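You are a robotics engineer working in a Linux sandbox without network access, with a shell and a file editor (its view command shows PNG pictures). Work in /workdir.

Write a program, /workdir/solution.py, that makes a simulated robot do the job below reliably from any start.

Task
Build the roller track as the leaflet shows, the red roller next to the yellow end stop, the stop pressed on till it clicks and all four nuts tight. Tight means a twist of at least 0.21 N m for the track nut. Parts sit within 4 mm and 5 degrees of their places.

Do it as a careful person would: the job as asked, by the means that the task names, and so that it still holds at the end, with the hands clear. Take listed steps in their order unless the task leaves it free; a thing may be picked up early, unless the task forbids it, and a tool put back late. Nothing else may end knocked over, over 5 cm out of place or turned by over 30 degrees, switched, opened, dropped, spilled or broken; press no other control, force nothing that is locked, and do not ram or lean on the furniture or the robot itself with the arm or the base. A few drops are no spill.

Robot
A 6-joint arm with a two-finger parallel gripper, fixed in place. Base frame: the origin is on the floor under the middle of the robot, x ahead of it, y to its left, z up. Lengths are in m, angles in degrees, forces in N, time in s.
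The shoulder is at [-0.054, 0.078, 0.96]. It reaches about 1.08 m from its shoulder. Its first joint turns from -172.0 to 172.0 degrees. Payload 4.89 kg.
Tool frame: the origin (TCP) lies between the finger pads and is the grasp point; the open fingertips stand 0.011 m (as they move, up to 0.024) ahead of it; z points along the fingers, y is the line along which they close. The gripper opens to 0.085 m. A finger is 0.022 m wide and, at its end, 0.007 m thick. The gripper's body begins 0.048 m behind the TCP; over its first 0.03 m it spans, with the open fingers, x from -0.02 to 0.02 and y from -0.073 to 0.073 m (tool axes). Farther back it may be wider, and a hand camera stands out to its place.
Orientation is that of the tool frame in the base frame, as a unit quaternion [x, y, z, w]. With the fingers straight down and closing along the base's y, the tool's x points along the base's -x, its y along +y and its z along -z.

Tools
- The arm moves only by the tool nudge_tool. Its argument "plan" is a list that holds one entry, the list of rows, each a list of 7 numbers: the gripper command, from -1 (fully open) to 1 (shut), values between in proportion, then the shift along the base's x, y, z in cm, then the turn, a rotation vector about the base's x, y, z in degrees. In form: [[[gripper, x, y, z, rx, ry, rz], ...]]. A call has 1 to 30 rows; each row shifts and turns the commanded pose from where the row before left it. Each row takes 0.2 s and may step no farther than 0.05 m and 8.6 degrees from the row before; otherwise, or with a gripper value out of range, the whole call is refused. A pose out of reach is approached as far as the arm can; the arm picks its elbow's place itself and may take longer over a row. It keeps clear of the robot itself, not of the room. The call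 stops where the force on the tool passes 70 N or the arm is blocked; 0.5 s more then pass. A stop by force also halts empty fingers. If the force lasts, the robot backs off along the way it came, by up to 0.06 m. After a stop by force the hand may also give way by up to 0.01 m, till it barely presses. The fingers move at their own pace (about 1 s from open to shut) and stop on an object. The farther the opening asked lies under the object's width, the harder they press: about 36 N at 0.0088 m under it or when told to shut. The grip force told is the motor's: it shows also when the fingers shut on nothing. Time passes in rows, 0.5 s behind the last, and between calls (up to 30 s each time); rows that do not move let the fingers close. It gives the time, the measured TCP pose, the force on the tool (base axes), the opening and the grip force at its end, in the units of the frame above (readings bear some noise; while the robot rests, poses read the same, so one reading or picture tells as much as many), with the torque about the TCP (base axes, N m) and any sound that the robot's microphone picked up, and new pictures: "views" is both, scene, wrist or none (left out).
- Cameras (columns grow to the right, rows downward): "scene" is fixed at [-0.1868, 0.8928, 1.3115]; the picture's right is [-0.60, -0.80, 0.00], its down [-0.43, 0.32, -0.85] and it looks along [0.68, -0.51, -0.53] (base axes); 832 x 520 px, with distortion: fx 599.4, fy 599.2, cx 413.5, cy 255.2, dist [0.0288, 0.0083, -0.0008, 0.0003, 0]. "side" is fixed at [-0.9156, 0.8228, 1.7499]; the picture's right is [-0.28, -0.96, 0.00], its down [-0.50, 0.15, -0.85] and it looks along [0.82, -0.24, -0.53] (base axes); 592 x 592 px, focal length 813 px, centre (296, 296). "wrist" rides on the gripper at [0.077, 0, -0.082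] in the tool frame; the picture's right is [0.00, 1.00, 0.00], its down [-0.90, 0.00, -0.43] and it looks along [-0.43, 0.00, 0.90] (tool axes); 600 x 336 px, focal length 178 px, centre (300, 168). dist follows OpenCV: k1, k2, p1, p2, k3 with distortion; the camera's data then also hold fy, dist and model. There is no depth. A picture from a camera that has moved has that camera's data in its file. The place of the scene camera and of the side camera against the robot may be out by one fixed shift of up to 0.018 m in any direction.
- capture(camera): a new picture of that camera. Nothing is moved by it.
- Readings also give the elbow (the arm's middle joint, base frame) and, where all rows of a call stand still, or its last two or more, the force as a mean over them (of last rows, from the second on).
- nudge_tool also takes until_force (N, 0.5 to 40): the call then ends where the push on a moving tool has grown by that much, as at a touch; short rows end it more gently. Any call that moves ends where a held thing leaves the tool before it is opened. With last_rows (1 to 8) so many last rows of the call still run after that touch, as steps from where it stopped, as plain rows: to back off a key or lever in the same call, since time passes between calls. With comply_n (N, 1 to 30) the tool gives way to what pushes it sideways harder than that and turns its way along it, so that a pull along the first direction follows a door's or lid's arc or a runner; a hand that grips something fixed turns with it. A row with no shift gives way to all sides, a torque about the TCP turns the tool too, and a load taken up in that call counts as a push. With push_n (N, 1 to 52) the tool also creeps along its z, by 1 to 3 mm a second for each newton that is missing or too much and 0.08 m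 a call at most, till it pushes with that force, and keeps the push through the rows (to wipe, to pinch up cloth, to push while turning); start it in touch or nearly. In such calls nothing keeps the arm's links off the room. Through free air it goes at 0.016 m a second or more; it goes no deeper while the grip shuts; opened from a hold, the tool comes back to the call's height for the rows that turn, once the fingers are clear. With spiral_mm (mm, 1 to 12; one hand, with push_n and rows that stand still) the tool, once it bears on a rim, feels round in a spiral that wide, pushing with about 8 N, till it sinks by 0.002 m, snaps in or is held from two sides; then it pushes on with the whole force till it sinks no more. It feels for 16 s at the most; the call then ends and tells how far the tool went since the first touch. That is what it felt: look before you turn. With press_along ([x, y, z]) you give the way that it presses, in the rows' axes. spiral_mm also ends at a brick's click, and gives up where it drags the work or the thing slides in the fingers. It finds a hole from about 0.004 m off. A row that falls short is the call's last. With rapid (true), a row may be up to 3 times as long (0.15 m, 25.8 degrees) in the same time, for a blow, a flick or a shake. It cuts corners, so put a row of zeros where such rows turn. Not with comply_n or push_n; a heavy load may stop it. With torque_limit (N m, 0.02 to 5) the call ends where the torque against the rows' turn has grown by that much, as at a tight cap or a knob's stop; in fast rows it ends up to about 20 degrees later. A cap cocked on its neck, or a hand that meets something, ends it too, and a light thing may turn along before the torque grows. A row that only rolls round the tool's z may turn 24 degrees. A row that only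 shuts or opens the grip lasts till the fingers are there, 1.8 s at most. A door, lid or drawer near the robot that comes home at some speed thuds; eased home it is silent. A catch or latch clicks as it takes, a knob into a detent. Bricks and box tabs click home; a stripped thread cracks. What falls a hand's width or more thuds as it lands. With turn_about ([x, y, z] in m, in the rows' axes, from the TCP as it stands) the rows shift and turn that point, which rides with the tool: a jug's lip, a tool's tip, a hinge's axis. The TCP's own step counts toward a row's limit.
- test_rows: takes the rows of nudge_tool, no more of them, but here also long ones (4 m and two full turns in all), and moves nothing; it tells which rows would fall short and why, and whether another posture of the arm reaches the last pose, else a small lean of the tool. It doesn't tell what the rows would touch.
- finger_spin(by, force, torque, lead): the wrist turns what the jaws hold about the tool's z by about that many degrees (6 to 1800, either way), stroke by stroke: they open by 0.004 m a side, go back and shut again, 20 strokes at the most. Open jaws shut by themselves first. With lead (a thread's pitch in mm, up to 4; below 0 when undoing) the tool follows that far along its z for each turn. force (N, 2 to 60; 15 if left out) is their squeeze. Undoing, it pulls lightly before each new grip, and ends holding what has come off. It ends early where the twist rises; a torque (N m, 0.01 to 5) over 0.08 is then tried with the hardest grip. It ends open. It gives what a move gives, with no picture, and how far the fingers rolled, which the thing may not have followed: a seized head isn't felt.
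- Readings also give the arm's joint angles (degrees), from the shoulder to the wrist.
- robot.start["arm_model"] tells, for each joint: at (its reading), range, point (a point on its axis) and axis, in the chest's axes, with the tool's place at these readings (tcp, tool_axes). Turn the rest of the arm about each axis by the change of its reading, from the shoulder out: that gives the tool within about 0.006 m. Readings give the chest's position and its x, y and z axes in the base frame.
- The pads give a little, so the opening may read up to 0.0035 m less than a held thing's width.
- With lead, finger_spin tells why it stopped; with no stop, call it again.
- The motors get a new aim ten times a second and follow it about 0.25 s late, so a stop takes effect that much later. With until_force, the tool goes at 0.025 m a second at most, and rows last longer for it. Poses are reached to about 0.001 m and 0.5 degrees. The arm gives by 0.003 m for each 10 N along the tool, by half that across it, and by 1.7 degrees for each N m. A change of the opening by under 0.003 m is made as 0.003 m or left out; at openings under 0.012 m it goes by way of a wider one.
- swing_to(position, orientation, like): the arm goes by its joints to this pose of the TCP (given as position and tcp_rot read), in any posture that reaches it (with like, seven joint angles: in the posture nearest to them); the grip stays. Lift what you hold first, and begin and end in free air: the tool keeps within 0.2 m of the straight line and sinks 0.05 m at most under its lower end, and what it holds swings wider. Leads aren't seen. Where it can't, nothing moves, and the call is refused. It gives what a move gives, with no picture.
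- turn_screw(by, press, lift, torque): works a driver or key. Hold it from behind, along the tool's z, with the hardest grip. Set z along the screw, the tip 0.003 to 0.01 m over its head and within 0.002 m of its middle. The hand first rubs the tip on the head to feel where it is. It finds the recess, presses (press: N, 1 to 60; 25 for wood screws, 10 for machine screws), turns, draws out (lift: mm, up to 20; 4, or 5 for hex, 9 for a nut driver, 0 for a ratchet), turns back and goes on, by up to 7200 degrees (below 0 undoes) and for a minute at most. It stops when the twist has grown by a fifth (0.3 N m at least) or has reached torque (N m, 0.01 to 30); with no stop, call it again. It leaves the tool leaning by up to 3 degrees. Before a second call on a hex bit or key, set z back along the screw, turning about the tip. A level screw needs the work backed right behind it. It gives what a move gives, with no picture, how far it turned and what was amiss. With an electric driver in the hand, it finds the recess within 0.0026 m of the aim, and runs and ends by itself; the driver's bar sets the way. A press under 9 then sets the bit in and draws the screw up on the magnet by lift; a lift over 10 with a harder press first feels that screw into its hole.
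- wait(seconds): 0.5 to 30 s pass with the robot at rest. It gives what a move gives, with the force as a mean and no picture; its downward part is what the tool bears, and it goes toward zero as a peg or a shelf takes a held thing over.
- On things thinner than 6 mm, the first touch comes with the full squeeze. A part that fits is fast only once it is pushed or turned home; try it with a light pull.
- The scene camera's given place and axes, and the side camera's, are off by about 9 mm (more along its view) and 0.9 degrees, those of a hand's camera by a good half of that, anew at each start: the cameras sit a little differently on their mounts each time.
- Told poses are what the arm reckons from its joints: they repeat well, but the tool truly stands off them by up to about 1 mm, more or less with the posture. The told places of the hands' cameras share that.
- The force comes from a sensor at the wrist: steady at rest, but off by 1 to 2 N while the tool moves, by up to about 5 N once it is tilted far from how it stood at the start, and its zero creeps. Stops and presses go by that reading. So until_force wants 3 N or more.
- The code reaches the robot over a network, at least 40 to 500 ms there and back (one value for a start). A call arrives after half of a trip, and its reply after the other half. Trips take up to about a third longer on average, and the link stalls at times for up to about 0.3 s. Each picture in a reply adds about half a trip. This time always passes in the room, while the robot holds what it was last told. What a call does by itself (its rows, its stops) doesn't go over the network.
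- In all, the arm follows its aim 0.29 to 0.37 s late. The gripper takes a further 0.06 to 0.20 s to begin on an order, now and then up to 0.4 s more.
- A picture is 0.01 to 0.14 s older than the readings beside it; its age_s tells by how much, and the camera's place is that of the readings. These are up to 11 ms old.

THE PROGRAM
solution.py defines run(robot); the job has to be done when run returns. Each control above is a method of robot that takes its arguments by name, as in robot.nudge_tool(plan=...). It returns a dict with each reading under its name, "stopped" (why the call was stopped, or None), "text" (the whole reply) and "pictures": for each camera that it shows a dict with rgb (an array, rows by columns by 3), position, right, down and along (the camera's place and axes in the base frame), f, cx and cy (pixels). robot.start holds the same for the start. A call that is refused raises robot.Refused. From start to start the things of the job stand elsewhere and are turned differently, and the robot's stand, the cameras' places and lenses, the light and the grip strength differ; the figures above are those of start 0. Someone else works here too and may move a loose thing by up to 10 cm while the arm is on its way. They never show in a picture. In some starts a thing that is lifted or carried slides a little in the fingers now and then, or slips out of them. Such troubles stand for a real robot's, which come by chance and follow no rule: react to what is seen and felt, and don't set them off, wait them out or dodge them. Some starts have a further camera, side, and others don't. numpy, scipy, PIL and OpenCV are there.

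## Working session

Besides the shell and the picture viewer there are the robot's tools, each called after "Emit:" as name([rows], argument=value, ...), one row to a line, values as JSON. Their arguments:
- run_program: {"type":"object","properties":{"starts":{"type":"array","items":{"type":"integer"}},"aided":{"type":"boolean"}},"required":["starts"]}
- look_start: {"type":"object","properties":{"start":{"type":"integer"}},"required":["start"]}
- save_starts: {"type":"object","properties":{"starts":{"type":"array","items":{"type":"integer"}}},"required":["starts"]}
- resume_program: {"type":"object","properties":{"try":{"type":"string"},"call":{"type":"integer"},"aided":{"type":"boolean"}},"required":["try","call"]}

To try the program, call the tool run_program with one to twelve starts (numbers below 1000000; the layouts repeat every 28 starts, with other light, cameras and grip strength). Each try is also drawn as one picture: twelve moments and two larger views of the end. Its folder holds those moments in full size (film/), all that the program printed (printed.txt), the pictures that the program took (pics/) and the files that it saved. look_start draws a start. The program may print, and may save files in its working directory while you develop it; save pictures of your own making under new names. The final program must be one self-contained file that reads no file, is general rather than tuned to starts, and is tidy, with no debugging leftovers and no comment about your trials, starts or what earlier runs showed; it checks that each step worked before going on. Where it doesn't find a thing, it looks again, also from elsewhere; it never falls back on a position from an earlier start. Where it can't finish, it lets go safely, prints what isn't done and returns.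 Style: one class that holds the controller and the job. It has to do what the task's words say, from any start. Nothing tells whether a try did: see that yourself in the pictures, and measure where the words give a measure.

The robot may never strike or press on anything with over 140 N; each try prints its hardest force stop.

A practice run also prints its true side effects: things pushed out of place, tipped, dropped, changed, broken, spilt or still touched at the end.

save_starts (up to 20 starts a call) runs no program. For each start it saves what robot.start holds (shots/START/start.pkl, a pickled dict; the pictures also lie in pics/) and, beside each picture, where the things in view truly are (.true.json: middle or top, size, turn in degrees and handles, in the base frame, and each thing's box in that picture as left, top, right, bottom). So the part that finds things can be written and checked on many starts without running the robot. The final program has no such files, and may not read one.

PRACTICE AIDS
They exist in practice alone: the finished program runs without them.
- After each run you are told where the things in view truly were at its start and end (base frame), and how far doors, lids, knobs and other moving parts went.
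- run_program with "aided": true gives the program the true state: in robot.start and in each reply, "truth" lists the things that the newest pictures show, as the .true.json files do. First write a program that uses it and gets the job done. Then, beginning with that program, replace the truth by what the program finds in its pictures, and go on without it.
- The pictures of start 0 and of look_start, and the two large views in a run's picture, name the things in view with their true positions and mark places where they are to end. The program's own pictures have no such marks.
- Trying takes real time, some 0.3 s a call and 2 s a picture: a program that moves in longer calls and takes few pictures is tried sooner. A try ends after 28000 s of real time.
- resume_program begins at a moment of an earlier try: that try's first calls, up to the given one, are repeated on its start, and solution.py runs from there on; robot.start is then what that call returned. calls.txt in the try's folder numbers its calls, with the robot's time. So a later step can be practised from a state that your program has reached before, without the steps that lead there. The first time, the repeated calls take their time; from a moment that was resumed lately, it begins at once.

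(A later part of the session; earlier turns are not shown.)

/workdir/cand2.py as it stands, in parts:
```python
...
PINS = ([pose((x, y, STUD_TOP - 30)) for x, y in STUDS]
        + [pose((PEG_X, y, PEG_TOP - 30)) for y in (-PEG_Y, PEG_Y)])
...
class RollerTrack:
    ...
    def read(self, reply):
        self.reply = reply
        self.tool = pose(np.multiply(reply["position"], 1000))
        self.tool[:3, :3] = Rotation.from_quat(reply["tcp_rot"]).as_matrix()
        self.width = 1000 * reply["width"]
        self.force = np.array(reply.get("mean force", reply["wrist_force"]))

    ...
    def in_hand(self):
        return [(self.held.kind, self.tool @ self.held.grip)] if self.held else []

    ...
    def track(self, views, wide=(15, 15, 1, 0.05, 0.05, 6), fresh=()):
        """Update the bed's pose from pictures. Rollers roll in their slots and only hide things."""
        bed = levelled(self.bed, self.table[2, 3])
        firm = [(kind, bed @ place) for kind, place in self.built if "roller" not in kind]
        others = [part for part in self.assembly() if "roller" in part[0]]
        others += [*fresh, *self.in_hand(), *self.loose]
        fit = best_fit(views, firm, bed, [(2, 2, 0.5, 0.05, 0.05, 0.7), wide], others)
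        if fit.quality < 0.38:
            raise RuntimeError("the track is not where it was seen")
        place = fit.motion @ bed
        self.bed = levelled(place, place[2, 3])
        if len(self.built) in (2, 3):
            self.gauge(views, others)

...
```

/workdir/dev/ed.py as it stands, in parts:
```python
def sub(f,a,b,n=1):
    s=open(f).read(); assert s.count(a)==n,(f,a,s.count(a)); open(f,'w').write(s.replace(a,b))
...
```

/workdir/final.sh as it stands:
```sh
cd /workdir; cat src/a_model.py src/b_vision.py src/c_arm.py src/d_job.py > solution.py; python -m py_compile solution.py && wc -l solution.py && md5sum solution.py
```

```bash
cd /workdir && cat src/b_vision.py
```

```text
def make_view(picture, mount, gain, tool=None, opening=85):
    """A picture with its camera's pose and the maps that the fits work on."""
    told = np.eye(4)
    axes = np.transpose([picture["right"], picture["down"], picture["along"]])
    told[:3, :3] = Rotation.from_matrix(axes).as_matrix()
    told[:3, 3] = np.multiply(picture["position"], 1000)
    lens = picture.get("dist")
    view = SimpleNamespace(
        told=told, camera=told @ mount, tool=tool,
        focal=np.array([picture["f"], picture.get("fy") or picture["f"]]),
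        centre=np.array([picture["cx"], picture["cy"]]) - 0.5,
        lens=(0, 0) if lens is None else lens[:2])
    view.rgb = (np.asarray(picture["rgb"]) * gain).astype(np.float32)
    view.light = cv2.GaussianBlur((view.rgb / 255) ** 1.7, (0, 0), 0.6)
    view.smooth = cv2.GaussianBlur(view.rgb, (0, 0), 0.8)
    view.slopes, view.colours = slope_maps(view.smooth), colour_maps(view.smooth)
    view.blurred = {}
    hidden = np.ones(view.rgb.shape[:2], np.uint8)
    hidden[3:-3, 3:-3] = 0
    if tool is not None:
        for box in gripper_boxes(opening):
            pixels = project(view, apply(tool, box)).clip(-3000, 3000)
            cv2.fillConvexPoly(hidden, cv2.convexHull(pixels.round().astype(np.int32)), 1)
    view.hidden = cv2.dilate(hidden, np.ones((5, 5), np.uint8)) > 0
    return view


def slope_maps(rgb):
    """Three maps that, weighted by x x, x y and y y of a normal, tell of an edge across it."""
    across, down = np.gradient(rgb, axis=1), np.gradient(rgb, axis=0)
    slopes = np.dstack([(across ** 2).sum(2), 2 * (across * down).sum(2), (down ** 2).sum(2)])
    return slopes / (slopes[..., :1] + slopes[..., 2:] + 30)


def colour_maps(rgb):
    """How much each pixel looks like each of COLOURS, from 0 to 1."""
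    red, green, blue = np.moveaxis(np.log(rgb + 6), 2, 0)
    warmth, level = red - blue, rgb[..., 1]
    grey = ramp(warmth, -0.48, -0.33) * ramp(warmth, 0.32, 0.15)
    reddish = ramp(red - green, 0.5, 0.75)
    yellow = ramp(green - blue, 0.6, 0.85) * (1 - reddish)
    return np.dstack([
        grey * ramp(level, 25, 45), yellow, ramp(warmth, -0.33, -0.5), reddish,
        grey * ramp(level, 70, 110), grey * ramp(level, 55, 85),
        grey * ramp(level, 115, 90)]).astype(np.float32)


def gripper_boxes(opening):
    """The corners of boxes that cover the gripper as the hand camera sees it, in tool axes."""
    tip, half = fingertip(opening), opening / 2
    boxes = [corners((-34, -30, -75), (34, 30, -67)), corners((-20, -30, -75), (20, 30, -53))]
    for side in (X + Y + Z, X - Y + Z):
        pad = corners((-11, half, tip - 38), (11, half + 7, tip))
        joint = corners((-12, half + 2, tip - 56), (12, half + 31, tip - 48))
        back = corners((-7, half + 2, tip - 30), (7, half + 13, tip - 13))
        root = corners((-20, 8, -75), (20, 70, -70))
        knuckle = corners((-19, half + 1, tip - 50), (19, half + 13, tip - 42))
        boxes += [pad * side, back * side, np.vstack([knuckle, joint, root]) * side]
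    return boxes


def gripper_points(opening):
    """Points all over the gripper, its camera and the wrist, in tool axes."""
    boxes = [*gripper_boxes(opening), corners((60, -46, -110), (98, 46, -72)),
             corners((-42, -42, -240), (42, 42, -70))]
    return np.vstack([lattice(box, 6 if len(box) == 8 else 3) for box in boxes])


def project(view, points):
    local = (points - view.camera[:3, 3]) @ view.camera[:3, :3]
    flat = local[..., :2] / np.maximum(local[..., 2:], 1.0)
    if any(view.lens):
        square = np.minimum((flat ** 2).sum(-1, keepdims=True), 1.5)
        flat = flat * (1 + view.lens[0] * square + view.lens[1] * square ** 2)
    return flat * view.focal + view.centre


def back_project(view, pixels, height):
    flat = (np.asarray(pixels) - view.centre) / view.focal
    rays = np.c_[flat, np.ones(len(flat))] @ view.camera[:3, :3].T
    return view.camera[:3, 3] + rays * (height - view.camera[2, 3]) / rays[:, 2:]


def cells(view, pixels):
    """Row and column indices of pixels; those outside fall on the hidden border."""
    rows, columns = view.hidden.shape
    return ((pixels[..., 1] + 0.5).clip(0, rows - 1).astype(int),
            (pixels[..., 0] + 0.5).clip(0, columns - 1).astype(int))


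def colour_at(view, points, colour, unseen=np.nan):
    where = cells(view, project(view, points))
    return np.where(view.hidden[where], unseen, view.colours[(*where, COLOURS.index(colour))])


def rgb_at(view, points):
    return view.smooth[cells(view, project(view, points))]


def covered(points, eye, kind, place):
    """Which points lie behind a part's box, seen from the eye."""
    start, half = apply(inv(place), eye), SHAPES[kind].size / 2
    rays = apply(inv(place), points) - start + 1e-9
    near, far = (-half - 0.5 - start) / rays, (half + 0.5 - start) / rays
    enter, leave = np.minimum(near, far).max(1), np.maximum(near, far).min(1)
    return (enter < leave) & (enter > 0) & ((1 - enter) * norm(rays, axis=1) > 2)


def outline(view, parts, others=()):
    """The edge points of parts, given as (kind, pose), that the view should show."""
    eye, found = view.camera[:3, 3], []
    for index, (kind, place) in enumerate(parts):
        shape = SHAPES[kind]
        rows, offset = shape.edges.copy(), apply(inv(place), eye)
        if shape.axis is None:
            near_face = rows[:, :3] * np.sign(offset) > shape.size / 2 - 2.5
            rows = rows[(near_face & (abs(offset) > shape.size / 2)).any(1)]
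        else:
            offset -= offset @ shape.axis * shape.axis
            radius, ends = shape.size[1] / 2, np.outer(shape.barrel, shape.axis)
            facing, sine = offset / norm(offset), radius / norm(offset)
            for sign in (-1, 1) if sine < 0.9 else ():
                out = sine * facing + sign * np.sqrt(1 - sine ** 2) * np.cross(shape.axis, facing)
                front = (offset - radius * out) / norm(offset - radius * out)
                side = line_edge(*(radius * out + ends), front, out, radius, 0, shape.colour)
                rows = np.vstack([rows, side])
        rows[:, :3] = apply(place, rows[:, :3])
        rows[:, 3:9] = (rows[:, 3:9].reshape(-1, 3) @ place[:3, :3].T).reshape(-1, 6)
        for other in [*parts[:index], *parts[index + 1:], *others]:
            rows = rows[~covered(rows[:, :3], eye, *other)]
        found.append(rows)
    rows = np.vstack(found)
    points, first, second = rows[:, :3], rows[:, 3:6], rows[:, 6:9]
    pixels = project(view, points)
    along = project(view, points + 0.1 * np.cross(first, second)) - pixels
    normals = along[:, ::-1] * (1, -1) / (norm(along, axis=1, keepdims=True) + 1e-9)
    widths, inward = [], []
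    for face, other, width in ((first, second, rows[:, 9:10]), (second, first, rows[:, 10:11])):
        span = ((project(view, points - other * np.minimum(width, 10)) - pixels) * normals).sum(1)
        facing = ((eye - points) * face).sum(1) > 0
        widths.append(abs(span) * facing * np.maximum(width[:, 0] / 10, 1))
        inward.append(np.sign(span))
    wide, narrow = np.maximum(*widths), np.minimum(*widths)
    inward = np.where(widths[0] > widths[1], *inward)[:, None] * normals
    keep = (wide > 2.5) & ~view.hidden[cells(view, pixels)]
    return SimpleNamespace(
        view=view, points=points[keep], pixels=pixels[keep], inward=inward[keep],
        depth=np.minimum(wide[keep, None] / 2, 3), colour=rows[keep, 11].astype(int),
        sharp=((narrow < 0.3) | (narrow > 2.8))[keep], outer=narrow[keep] < 0.3)


def scorer(edges, frame, count):
    """Two functions of many steps about a frame: how far each moves the edges in their picture,
    and how well it lays them on the picture when that is blurred."""
    view, few = edges.view, np.random.default_rng(0).permutation(len(edges.points))[:count]
    local = apply(inv(frame), edges.points[few])
    inward, depth, colour = edges.inward[few], edges.depth[few], edges.colour[few]
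    weights = np.c_[inward[:, 0] ** 2, inward.prod(1), inward[:, 1] ** 2]

    def pixels_for(steps):
        turns = Rotation.from_rotvec(steps[:, 3:], degrees=True).as_matrix()
        return project(view, apply(frame, local @ turns.transpose(0, 2, 1) + steps[:, None, :3]))

    def sway(steps):
        return abs(((pixels_for(steps) - edges.pixels[few]) * inward).sum(2)).mean(1)

    def score(steps, blur):
        if blur not in view.blurred:
            view.blurred[blur] = [cv2.GaussianBlur(maps, (0, 0), blur)
                                  for maps in (view.slopes * (1 + blur / 2), view.colours)]
        slopes, colours = view.blurred[blur]
        pixels = pixels_for(steps)
        on, inside, outside = (cells(view, pixels + k * inward) for k in (0, depth, -2 - blur))
        like = colours[(*inside, colour)]
        total = (slopes[on] * weights).sum(2).clip(0, 1) * (0.3 + 0.7 * like)
        total += 0.5 * (like - edges.outer[few] * colours[(*outside, colour)])
        return np.where(view.hidden[on], 0.3, total).mean(1)

    return sway, score


def search(outlines, frame, spread):
    """The motion, within the spread about a frame, that best lays outlines on their pictures."""
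    sways, scores = zip(*(scorer(edges, frame, 40 + 100 // len(outlines)) for edges in outlines))
    sway = np.mean([sway(np.diag(spread)) for sway in sways], axis=0) + 0.1
    random = np.random.default_rng(0)
    steps = random.uniform(-1, 1, (3000, 6)) * spread
    steps[0] = 0
    for blur in (6, 3.6, 2.2, 1.3, 0.8, 0.45):
        if blur > max(norm(sway) / 5.5, 1):
            continue
        best = steps[np.argsort(-sum(score(steps, blur) for score in scores))[:30]]
        jitter = random.normal(size=(30, 30, 6)) * np.minimum(blur / sway, 0.3) * spread
        jitter[:, 0] = 0
        steps = (best[:, None] + jitter).reshape(-1, 6).clip(-spread, spread)
    return frame @ twist(best[0]) @ inv(frame)


def measure(edges, reach):
    """Where the picture's nearest edge lies, in pixels inward of each point; nan if none does."""
    view = edges.view
    offsets = np.arange(-reach - 1, reach + 1.1, 0.5)
    line = edges.pixels[:, None] + offsets[:, None] * edges.inward[:, None]
    profile = 0
    for aside in (-0.8, 0.8):
        grid = (line + aside * edges.inward[:, None, ::-1] * (1, -1)).astype(np.float32)
        profile = profile + cv2.remap(view.light, grid[..., 0], grid[..., 1], cv2.INTER_CUBIC)
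    slope = norm(profile[:, 2:] - profile[:, :-2], axis=2)
    before, here, after = slope[:, :-2], slope[:, 1:-1], slope[:, 2:]
    floor = np.maximum(0.4 * slope.max(1), 0.035 * norm(profile, axis=2).mean(1))
    peak = (here >= before) & (here > after) & (here > floor[:, None])
    place = offsets[2:-2] + 0.25 * (before - after) / np.minimum(before - 2 * here + after, -1e-9)
    nearest = np.where(peak, abs(place), np.inf).argmin(1)
    return np.where(peak.any(1), place[np.arange(len(place)), nearest], np.nan)


def register(views, parts, frame, spread, others=()):
    """Fit parts, moved as one, to pictures. The spread tells how far they may be off along and
    about the frame's axes. Gives their motion, its quality, and the edges that were matched."""
    spread, motion = np.array(spread, float), np.eye(4)
    for reach in ([0] if spread[:3].max() > 2 else []) + [2.5, 1.5, 1.5]:
        moved = [(kind, motion @ place) for kind, place in parts]
        outlines = [outline(view, moved, others) for view in views]
        outlines = [edges for edges in outlines if len(edges.points) >= 16]
        if not outlines:
            return SimpleNamespace(motion=np.eye(4), quality=0.0, marks=[])
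        if not reach:
            motion = search(outlines, frame, spread)
            continue
        for edges in outlines:
            edges.found = measure(edges, reach)
            edges.good = good = edges.sharp & np.isfinite(edges.found)
            edges.local = apply(inv(motion @ frame), edges.points[good])
            edges.wanted = edges.pixels[good] + edges.found[good, None] * edges.inward[good]

        def misses(step):
            return np.concatenate([misfit(edges, frame @ twist(step)) for edges in outlines])

        sofar = inv(frame) @ motion @ frame
        step = np.r_[sofar[:3, 3], turn_between(np.eye(4), sofar)]
        slope = 100 * np.transpose([misses(step + unit) - misses(step) for unit in np.eye(6) / 100])
        for scale in (reach, reach / 2, 0.5, 0.4):
            miss = misses(step)
            weighted = slope.T / (1 + (miss / scale) ** 2) ** 2
            step -= np.linalg.solve(weighted @ slope + np.diag(spread ** -2.0),
                                    weighted @ miss + step * spread ** -2.0)
        motion = frame @ twist(step) @ inv(frame)
    marks = sorted(judge(edges, motion @ frame) for edges in outlines)
    quality = sum(marks[-3:]) / min(len(views), max(2, len(marks)), 3)
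    return SimpleNamespace(motion=motion, quality=quality, marks=marks, outlines=outlines)


def best_fit(views, parts, frame, spreads, others=()):
    """Fit with one spread after the other; a wider one has to do clearly better to be taken."""
    best = register(views, parts, frame, spreads[0], others)
    for spread in spreads[1:]:
        if best.quality < 0.92:
            fit = register(views, parts, frame, spread, others)
            best = fit if fit.quality > best.quality + 0.07 else best
    return best


def misfit(edges, frame):
    """By how many pixels the matched edges miss the picture's, with their frame at a pose."""
    pixels = project(edges.view, apply(frame, edges.local))
    return ((pixels - edges.wanted) * edges.inward[edges.good]).sum(1)


def judge(edges, frame):
    """From 0 to 1: whether the edges are there, with the right colour inside and another one
    outside. The worst side counts for half."""
    view, agree = edges.view, ~edges.sharp & np.isfinite(edges.found)
    agree[edges.good] = abs(misfit(edges, frame)) < 0.9
    inside = cells(view, edges.pixels + edges.depth * edges.inward)
    outside = cells(view, edges.pixels - 2.5 * edges.inward)
    inner, outer = view.smooth[inside], view.smooth[outside]
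    contrast = ramp(norm(inner - outer, axis=1) / (norm(inner + outer, axis=1) + 40), 0.02, 0.06)
    score = (agree * (0.25 + 0.75 * view.colours[(*inside, edges.colour)])
             * np.where(edges.outer, contrast, 1))
    alike = edges.inward @ edges.inward.T > 0.8
    return (score.mean() + ((alike @ score + 3 * score.mean()) / (alike.sum(1) + 3)).min()) / 2


def seek_bed(view, heights):
    """Find the bare bed by its yellow arrow on a grey plate. Gives its pose and the fit."""
    grid = np.mgrid[-180:181:10, -120:121:10, 8:9].reshape(3, -1).T
    on_plate = (abs(grid[:, 0]) < 145) & (abs(grid[:, 1]) < 90)
    plate = grid[on_plate & ((abs(grid[:, 0]) > 75) | (abs(grid[:, 1]) > 30))]
    around = grid[(abs(grid[:, 0]) > 165) | (abs(grid[:, 1]) > 105)]
    arrow = np.array([(x, 0, 8) for x in range(-50, 50, 8)] + [(26, 11, 8), (26, -11, 8)])
    yellow = (view.colours[..., COLOURS.index("yellow")] > 0.3) & ~view.hidden
    count, labels, stats, _ = cv2.connectedComponentsWithStats(yellow.astype(np.uint8))
    guesses = []
    for label in (k for k in range(1, count) if 12 < stats[k, cv2.CC_STAT_AREA] < 8000):
        pixels = np.argwhere(labels == label)[:, ::-1]
        for height, flip in product(heights, (0, 180)):
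            points = back_project(view, pixels, height + 8)
            axis = np.linalg.eigh(np.cov(points[:, :2].T))[1][:, 1]
            place = pose(points.mean(0) - 8 * Z, bearing(axis) + flip)
            score = (colour_at(view, apply(place, arrow), "yellow", 0.3).mean()
                     * colour_at(view, apply(place, plate), "grey", 0.6).mean() ** 2
                     * (1 - colour_at(view, apply(place, around), "grey", 0.5).mean()))
            guesses.append((score, place))
    best = None, SimpleNamespace(quality=0.0)
    for score, place in ranked(guesses)[:4]:
        if score > 0.15:
            fit = register([view], [("bed", place)], place, (14, 14, 20, 1.5, 1.5, 5))
            if fit.quality > best[1].quality:
                best = fit.motion @ place, fit
    return best


def plan_view(view, maps, frame, half, height, cell):
    """Maps of a picture laid flat at a height about a frame; where they are seen; their points."""
    xs, ys = (np.arange(-h, h, cell) for h in half)
    points = apply(frame, np.dstack([*np.meshgrid(xs, ys), np.zeros((len(ys), len(xs)))]))
    points[..., 2] = height
    pixels = project(view, points)
    flat = cv2.remap(maps.astype(np.float32), pixels.astype(np.float32), None, cv2.INTER_LINEAR)
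    return flat, ~view.hidden[cells(view, pixels)], points


def kernels(length, width, yaw, cell):
    """Two filters for a footprint with these half sizes: for its colour and for its long edges."""
    radius = int((np.hypot(length, width) + 14) / cell)
    xs, ys = np.meshgrid(*[np.arange(-radius, radius + 1) * cell] * 2)
    cos, sin = toward(yaw)[:2]
    a, b = abs(xs * cos + ys * sin) - length, abs(ys * cos - xs * sin) - width
    ends = (b < 0) & (a > 3) & (a < 12)
    if length == width:
        a = b = np.hypot(xs, ys) - length
        ends = (b > 3) & (b < 10)
    inside, sides = np.maximum(a, b) < -1, (a < 12) & (b > 3) & (b < 10)
    rim = (a < 3) & (abs(b) < 3)
    colour = inside / inside.sum() - 0.4 * sides / sides.sum() - 0.3 * ends / ends.sum()
    return colour.astype(np.float32), (rim / rim.sum()).astype(np.float32)


def peaks(image, least):
    """The local peaks of an image over a least height, as (height, index), the highest first."""
    found = np.argwhere((image > least) & (image >= cv2.dilate(image, np.ones((11, 11)))))
    return ranked((image[at], at) for at in map(tuple, found))


def guesses(view, kind, rest, frame, known, possible):
    """Where a picture may show a part that rests in a given way near a frame on the table, as
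    (score, pose). The edges of known parts don't count; possible tells which points do."""
    shape, cell, rest = SHAPES[kind], 2.5, pose(rest[0] * Z, 0, *rest[1:])
    length, width, tall = (abs(rest[:3, :3]) @ shape.size / 2).round(1)
    level = frame[2, 3] + rest[2, 3] + tall * (shape.axis is None or abs(rest[2, :3] @ shape.axis))
    novel = np.ones(view.hidden.shape, np.uint8)
    novel[cells(view, outline(view, known).pixels)] = 0
    maps = np.dstack([view.smooth, view.colours[..., COLOURS.index(shape.colour)],
                      cv2.erode(novel, np.ones((5, 5)))])
    flat, seen, points = plan_view(view, maps, frame, (340, 290), level, cell)
    colour = np.where(seen, flat[..., 3], 0.3)
    slopes = slope_maps(flat[..., :3]) * (flat[..., 4] * seen)[..., None]
    yaws = [0] if length == width else np.arange(0, 180, 300 / max(length, width))
    scores = []
    for yaw in yaws:
        x, y, _ = toward(yaw + 90)
        edges = slopes @ np.float32((1, 0, 1) if length == width else (x * x, x * y, y * y))
        pairs = zip((colour, edges), kernels(length, width, yaw, cell))
        scores.append(sum(cv2.filter2D(image, -1, kernel, borderType=cv2.BORDER_REPLICATE)
                          for image, kernel in pairs))
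    top, which = np.max(scores, axis=0) * possible(points), np.argmax(scores, axis=0)
    yaws = bearing(frame[:3, 0]) + np.array(yaws)
    return [(score, pose([*points[at][:2], frame[2, 3]], yaws[which[at]]) @ rest)
            for score, at in peaks(top, 0.7)[:8]]


def fit_resting(views, kind, place, known):
    """Fit a part that rests about as given. Gives the quality and the pose."""
    turn = 1000 / SHAPES[kind].size[0]
    spreads = (8, 8, 1, 0.2, 0.2, min(turn, 15)), (10, 8, 10, 6, min(turn, 8), min(turn, 15))
    fit = best_fit(views, [(kind, place)], footing(kind, place)[0], spreads, known)
    place = unrolled(kind, fit.motion @ place)
    return fit.quality, slots_up(views, place) if kind == "rail" and place[2, 2] < 0.7 else place


def fit_fallen(views, kind, place, eye, known):
    """Fit a part that lies higher along the line of sight than given, and perhaps aslant."""
    frame, ray = footing(kind, place)[0], eye - place[:3, 3]
    place, frame = shifted(place, 20 / ray[2] * ray), shifted(frame, 20 / ray[2] * ray)
    frame[:3, 2] = ray / norm(ray)
    frame[:3, 1] = np.cross(ray, frame[:3, 0]) / norm(np.cross(ray, frame[:3, 0]))
    frame[:3, 0] = np.cross(frame[:3, 1], frame[:3, 2])
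    size = SHAPES[kind].size[0]
    tilt = np.clip(4000 / size, 14, 30)
    fit = register(views, [(kind, place)], frame,
                   (8 + size / 20, 8, 34 * norm(ray) / ray[2], tilt, tilt, tilt / 2), known)
    return fit_resting(views, kind, unrolled(kind, fit.motion @ place), known)


def brassiness(rgb):
    return ramp(np.log((rgb[..., 1] + 6) / (rgb[..., 2] + 6)), 0.4, 0.65)


def bare_bed(view, known):
    """Where a picture should show the bed itself, which is the first of the known parts."""
    mask = np.zeros(view.hidden.shape, np.uint8)
    for index, (kind, place) in enumerate(known):
        pixels = project(view, apply(place, SHAPES[kind].edges[:, :3])).clip(-3000, 3000)
        cv2.fillConvexPoly(mask, cv2.convexHull(pixels.round().astype(np.int32)), int(index == 0))
    return cv2.dilate(mask, np.ones((5, 5), np.uint8))


def nut_spots(views, frame, known, possible):
    """The points on the table and on the track where most views agree on something small, black
    or brass. Black says nothing in front of the bed, which is as dark."""
    cell, found = 2.5, []
    maps = [np.dstack([view.colours[..., COLOURS.index("black")], brassiness(view.smooth),
                       bare_bed(view, known)]) for view in views]
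    for height in (12, 24, 42, 52):
        total, count, level = 0, 0, frame[2, 3] + height
        for view, image in zip(views, maps):
            flat, seen, points = plan_view(view, image, frame, (600, 320), level, cell)
            near = norm(points - known[0][1][:3, 3], axis=2) < 220
            eye = view.camera[:3, 3]
            seen[near] &= ~np.any([covered(points[near], eye, *part) for part in known], axis=0)
            weight = np.dstack([seen * (1 - flat[..., 2]), seen])
            total, count = total + weight * flat[..., :2], count + weight
        on_track = (abs(apply(inv(known[0][1]), points)) < (165, 110, np.inf)).all(2)
        allowed = possible(points) if height < 20 else on_track
        for layer, radius in enumerate((11, 7)):
            mean = (total / (count + 1))[..., layer]
            top = cv2.filter2D(mean ** 2, -1, kernels(radius, radius, 0, cell)[0]) * allowed
            found += [(score, layer, points[at]) for score, at in peaks(top, 0.02)]
    spots = [], []
    for _, layer, point in ranked(found):
        if (len(spots[layer]) < 10 and gap(point[None], known) > 3
                and all(norm((point - other)[:2]) > 18 for other in spots[layer])):
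            spots[layer].append(point)
    return spots[0] + spots[1]


def fit_tumbled(views, point, known):
    """Fit a nut that lies any way up near a point. Gives the quality and the pose. It has to lie
    clear of the known parts and, unless its knob is on top, to show its brass."""
    def fit(place, shift, tilt):
        result = register(views, [("nut", place)], place, [shift] * 3 + [tilt, tilt, 0.1], known)
        place = unrolled("nut", result.motion @ place)
        boss = apply(place, [(0, y, -7) for y in (-5, 0, 5)]) + 3 * Z
        shown = np.mean([brassiness(rgb_at(view, boss)) for view in views])
        quality = sum(result.marks) / max(2, len(result.marks))
        quality *= ramp(gap(apply(place, SHAPES["nut"].edges[:, :3]), known), -8, -2)
        return quality * (1 if place[2, 2] > 0.4 else 0.5 + 0.7 * ramp(shown, 0.05, 0.4)), place

    def remoteness(view):
        shown = len(outline(view, [("nut", pose(point))], known).points) > 16
        return norm(view.camera[:3, 3] - point) * (1 if shown else 10)

    views = sorted(views, key=remoteness)[:4]
    turns = [(0, 0), (0, 180), *product(range(0, 360, 60), (55, 110))]
    finds = ranked(fit(pose(point, *turn), 10, 25) for turn in turns)[:3]
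    return ranked(finds + [fit(place, 3, 12) for _, place in finds])[0]


def slots_up(views, place):
    """The pose of a rail that lies on its side, rolled so that its slots are at +z."""
    face, contrast = 10 * np.sign(place[2, 1]), 0
    for view, side in product(views, (1, -1)):
        slot, land = (cells(view, project(view, apply(place, [(x, face, 9 * side) for x in xs])))
                      for xs in (SLOTS, SLOTS + 20))
        seen = ~view.hidden[slot] & ~view.hidden[land]
        contrast += side * norm(view.smooth[slot] - view.smooth[land], axis=1)[seen].sum()
    return place if contrast > 0 else place @ pose(roll=180)


def distinct(kind, found):
    """Of finds that claim the same room, keep the best. Each begins with its score and pose."""
    kept = []
    for find in ranked(found):
        if not any((abs(apply(inv(other[1]), find[1][:3, 3])) < SHAPES[kind].size / 2).all()
                   for other in kept):
            kept.append(find)
    return kept


def bare_table(views, frame):
    """Points on the table, each with its distance from the nearest thing or edge."""
    bare, cell = False, 4
    for view in views:
        logs = np.log(cv2.GaussianBlur(view.rgb, (0, 0), 1.5) + 6)
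        maps = np.dstack([np.diff(logs), np.hypot(*np.gradient(logs[..., 1]))])
        flat, seen, points = plan_view(view, maps, frame, (720, 400), frame[2, 3], cell)
        near = (abs(apply(inv(frame), points)) < (500, 200, 1)).all(2) & seen
        tint = norm(flat[..., :2] - np.median(flat[near, :2], axis=0), axis=2)
        bare = bare | (seen & (tint < 0.13) & (flat[..., 2] < 0.035))
    bare = np.pad(cv2.medianBlur(bare.astype(np.uint8), 3), 1)
    room = cell * cv2.distanceTransform(bare, cv2.DIST_L2, 5)[1:-1, 1:-1]
    return points[::2, ::2].reshape(-1, 3), room[::2, ::2].ravel()


def table_frame(points, room, frame):
    """The frame, turned square to the table's ends and set midway between them; and how far off
    they are."""
    xs, ys, _ = apply(inv(frame), points[room > 0]).round().T
    rows = np.unique(ys[abs(ys + 50) < 170])
    ends = np.array([(xs[ys == y].min(), xs[ys == y].max()) for y in rows])

    def misses(line):
        return (ends - line[:2] + line[2] * rows[:, None]).ravel()

    guess = [*np.median(ends, axis=0), 0]
    left, right, slope = least_squares(misses, guess, loss="cauchy", f_scale=4).x
    return frame @ pose((left + right) / 2 * X, bearing((1, slope))), (right - left) / 2


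def solve_mount(shots, bed):
    """From the bed's matched edges in several views: how the hand camera sits on its mount, where
    the bed is, and the typical miss in pixels."""
    start = np.r_[np.zeros(6), bed[:3, 3], bearing(bed[:3, 0]), np.zeros(3 * len(shots))]
    doubt = np.r_[[6] * 3, [0.7] * 3, [50] * 4, [0.06] * 3 * len(shots)]

    def misses(x):
        rows = [(x - start) / doubt]
        for edges, slack in zip(shots, x[10:].reshape(-1, 3)):
            edges.view.camera = edges.view.told @ twist(x[:6])
            rows.append(misfit(edges, pose(x[6:9] + slack, x[9])))
        return np.concatenate(rows)

    x = least_squares(misses, start).x
    x = least_squares(misses, x, loss="soft_l1", f_scale=0.3).x
    return twist(x[:6]), pose(x[6:9], x[9]), np.percentile(abs(misses(x)), 75)


def levelled(place, height):
    return pose([*place[:2, 3], height], bearing(place[:3, 0]))


def hand(point, heading, pitch=0):
    """A tool pose with the fingers down and the camera looking toward the heading. With a pitch
    below 0 the gripper leans back, over its camera."""
    return pose(point, heading, pitch) @ DOWN


def shifted(place, offset):
    return pose(offset) @ place
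```

```bash
cd /workdir && cp -r src src_bak6 && cat dev/ed.py && python - <<'E'
exec(open('dev/ed.py').read())
sub(D,'''        others += [*fresh, *self.in_hand(), *self.loose]
''','''        others += [*fresh, *self.in_hand(), *self.loose, *(("pin", bed @ pin) for pin in PINS)]
''')
E
sh final.sh && awk 'length>100' solution.py && cp solution.py cand3.py && diff cand2.py cand3.py
```

```text
def sub(f,a,b,n=1):
    s=open(f).read(); assert s.count(a)==n,(f,a,s.count(a)); open(f,'w').write(s.replace(a,b))
def between(f,a,b,new):
    s=open(f).read(); i=s.index(a); k=s.index(b,i) if b else len(s); open(f,'w').write(s[:i]+new+s[k:])
A,B,C,D,T='src/a_model.py','src/b_vision.py','src/c_arm.py','src/d_job.py','dev/tail.py'
1785 solution.py
dd0e4bb536defe39687c9cfc0dc5356f  solution.py
102c102,103
< def ring_edge(centre, axis, radius, depth, colour, hole=False):
---
> def ring_edge(centre, axis, radius, face, depth, colour, hole=False):
>     """Points on a circle between a flat face and a round one, which have the given widths."""
106c107
<                      6 if hole else radius, depth, colour)
---
>                      face, depth, colour)
130c131
<         return [ring_edge((x, 0, height), Z, 3.6, 0, colour, True) for x in (-STUD_X, STUD_X)]
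---
>         return [ring_edge((x, 0, height), Z, 3.6, 6, 0, colour, True) for x in (-STUD_X, STUD_X)]
150c151
<         ends = [ring_edge(77 * axis, axis, 12.5, 154, colour) for axis in (X, -X)]
---
>         ends = [ring_edge(77 * axis, axis, 12, 0, 154, colour) for axis in (X, -X)]
152,154c153,157
<     knob = [ring_edge(8 * Z, Z, 13.6, 11, "black"), ring_edge(8 * Z, Z, 3.75, 0, "black", True),
<             ring_edge(-3 * Z, -Z, 13.6, 11, "black")]
<     boss = [ring_edge(-8 * Z, -Z, 8, 0, "yellow"), ring_edge(-8 * Z, -Z, 4, 0, "yellow", True)]
---
>     knob = [ring_edge(8 * Z, Z, 13.6, 13.6, 11, "black"),
>             ring_edge(8 * Z, Z, 3.75, 6, 0, "black", True),
>             ring_edge(-3 * Z, -Z, 13.6, 13.6, 11, "black")]
>     boss = [ring_edge(-8 * Z, -Z, 8, 8, 0, "yellow"),
>             ring_edge(-8 * Z, -Z, 4, 6, 0, "yellow", True)]
1079c1082
<         others += [*fresh, *self.in_hand(), *self.loose]
---
>         others += [*fresh, *self.in_hand(), *self.loose, *(("pin", bed @ pin) for pin in PINS)]
1221c1224
<         fit = best_fit([view], [(kind, place)], frame, spreads[:2])
---
>         fit = best_fit([view], [(kind, place)], frame, spreads[:2], self.assembly())
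1223c1226
<             fit = best_fit([view], [(kind, place)], frame, spreads)
---
>             fit = best_fit([view], [(kind, place)], frame, spreads, self.assembly())
1275c1278
<                 cost = (0.3 * lean + 1.5 * handling.offsets.index(back)
---
>                 cost = (0.3 * lean + 4.5 * handling.offsets.index(back)
```

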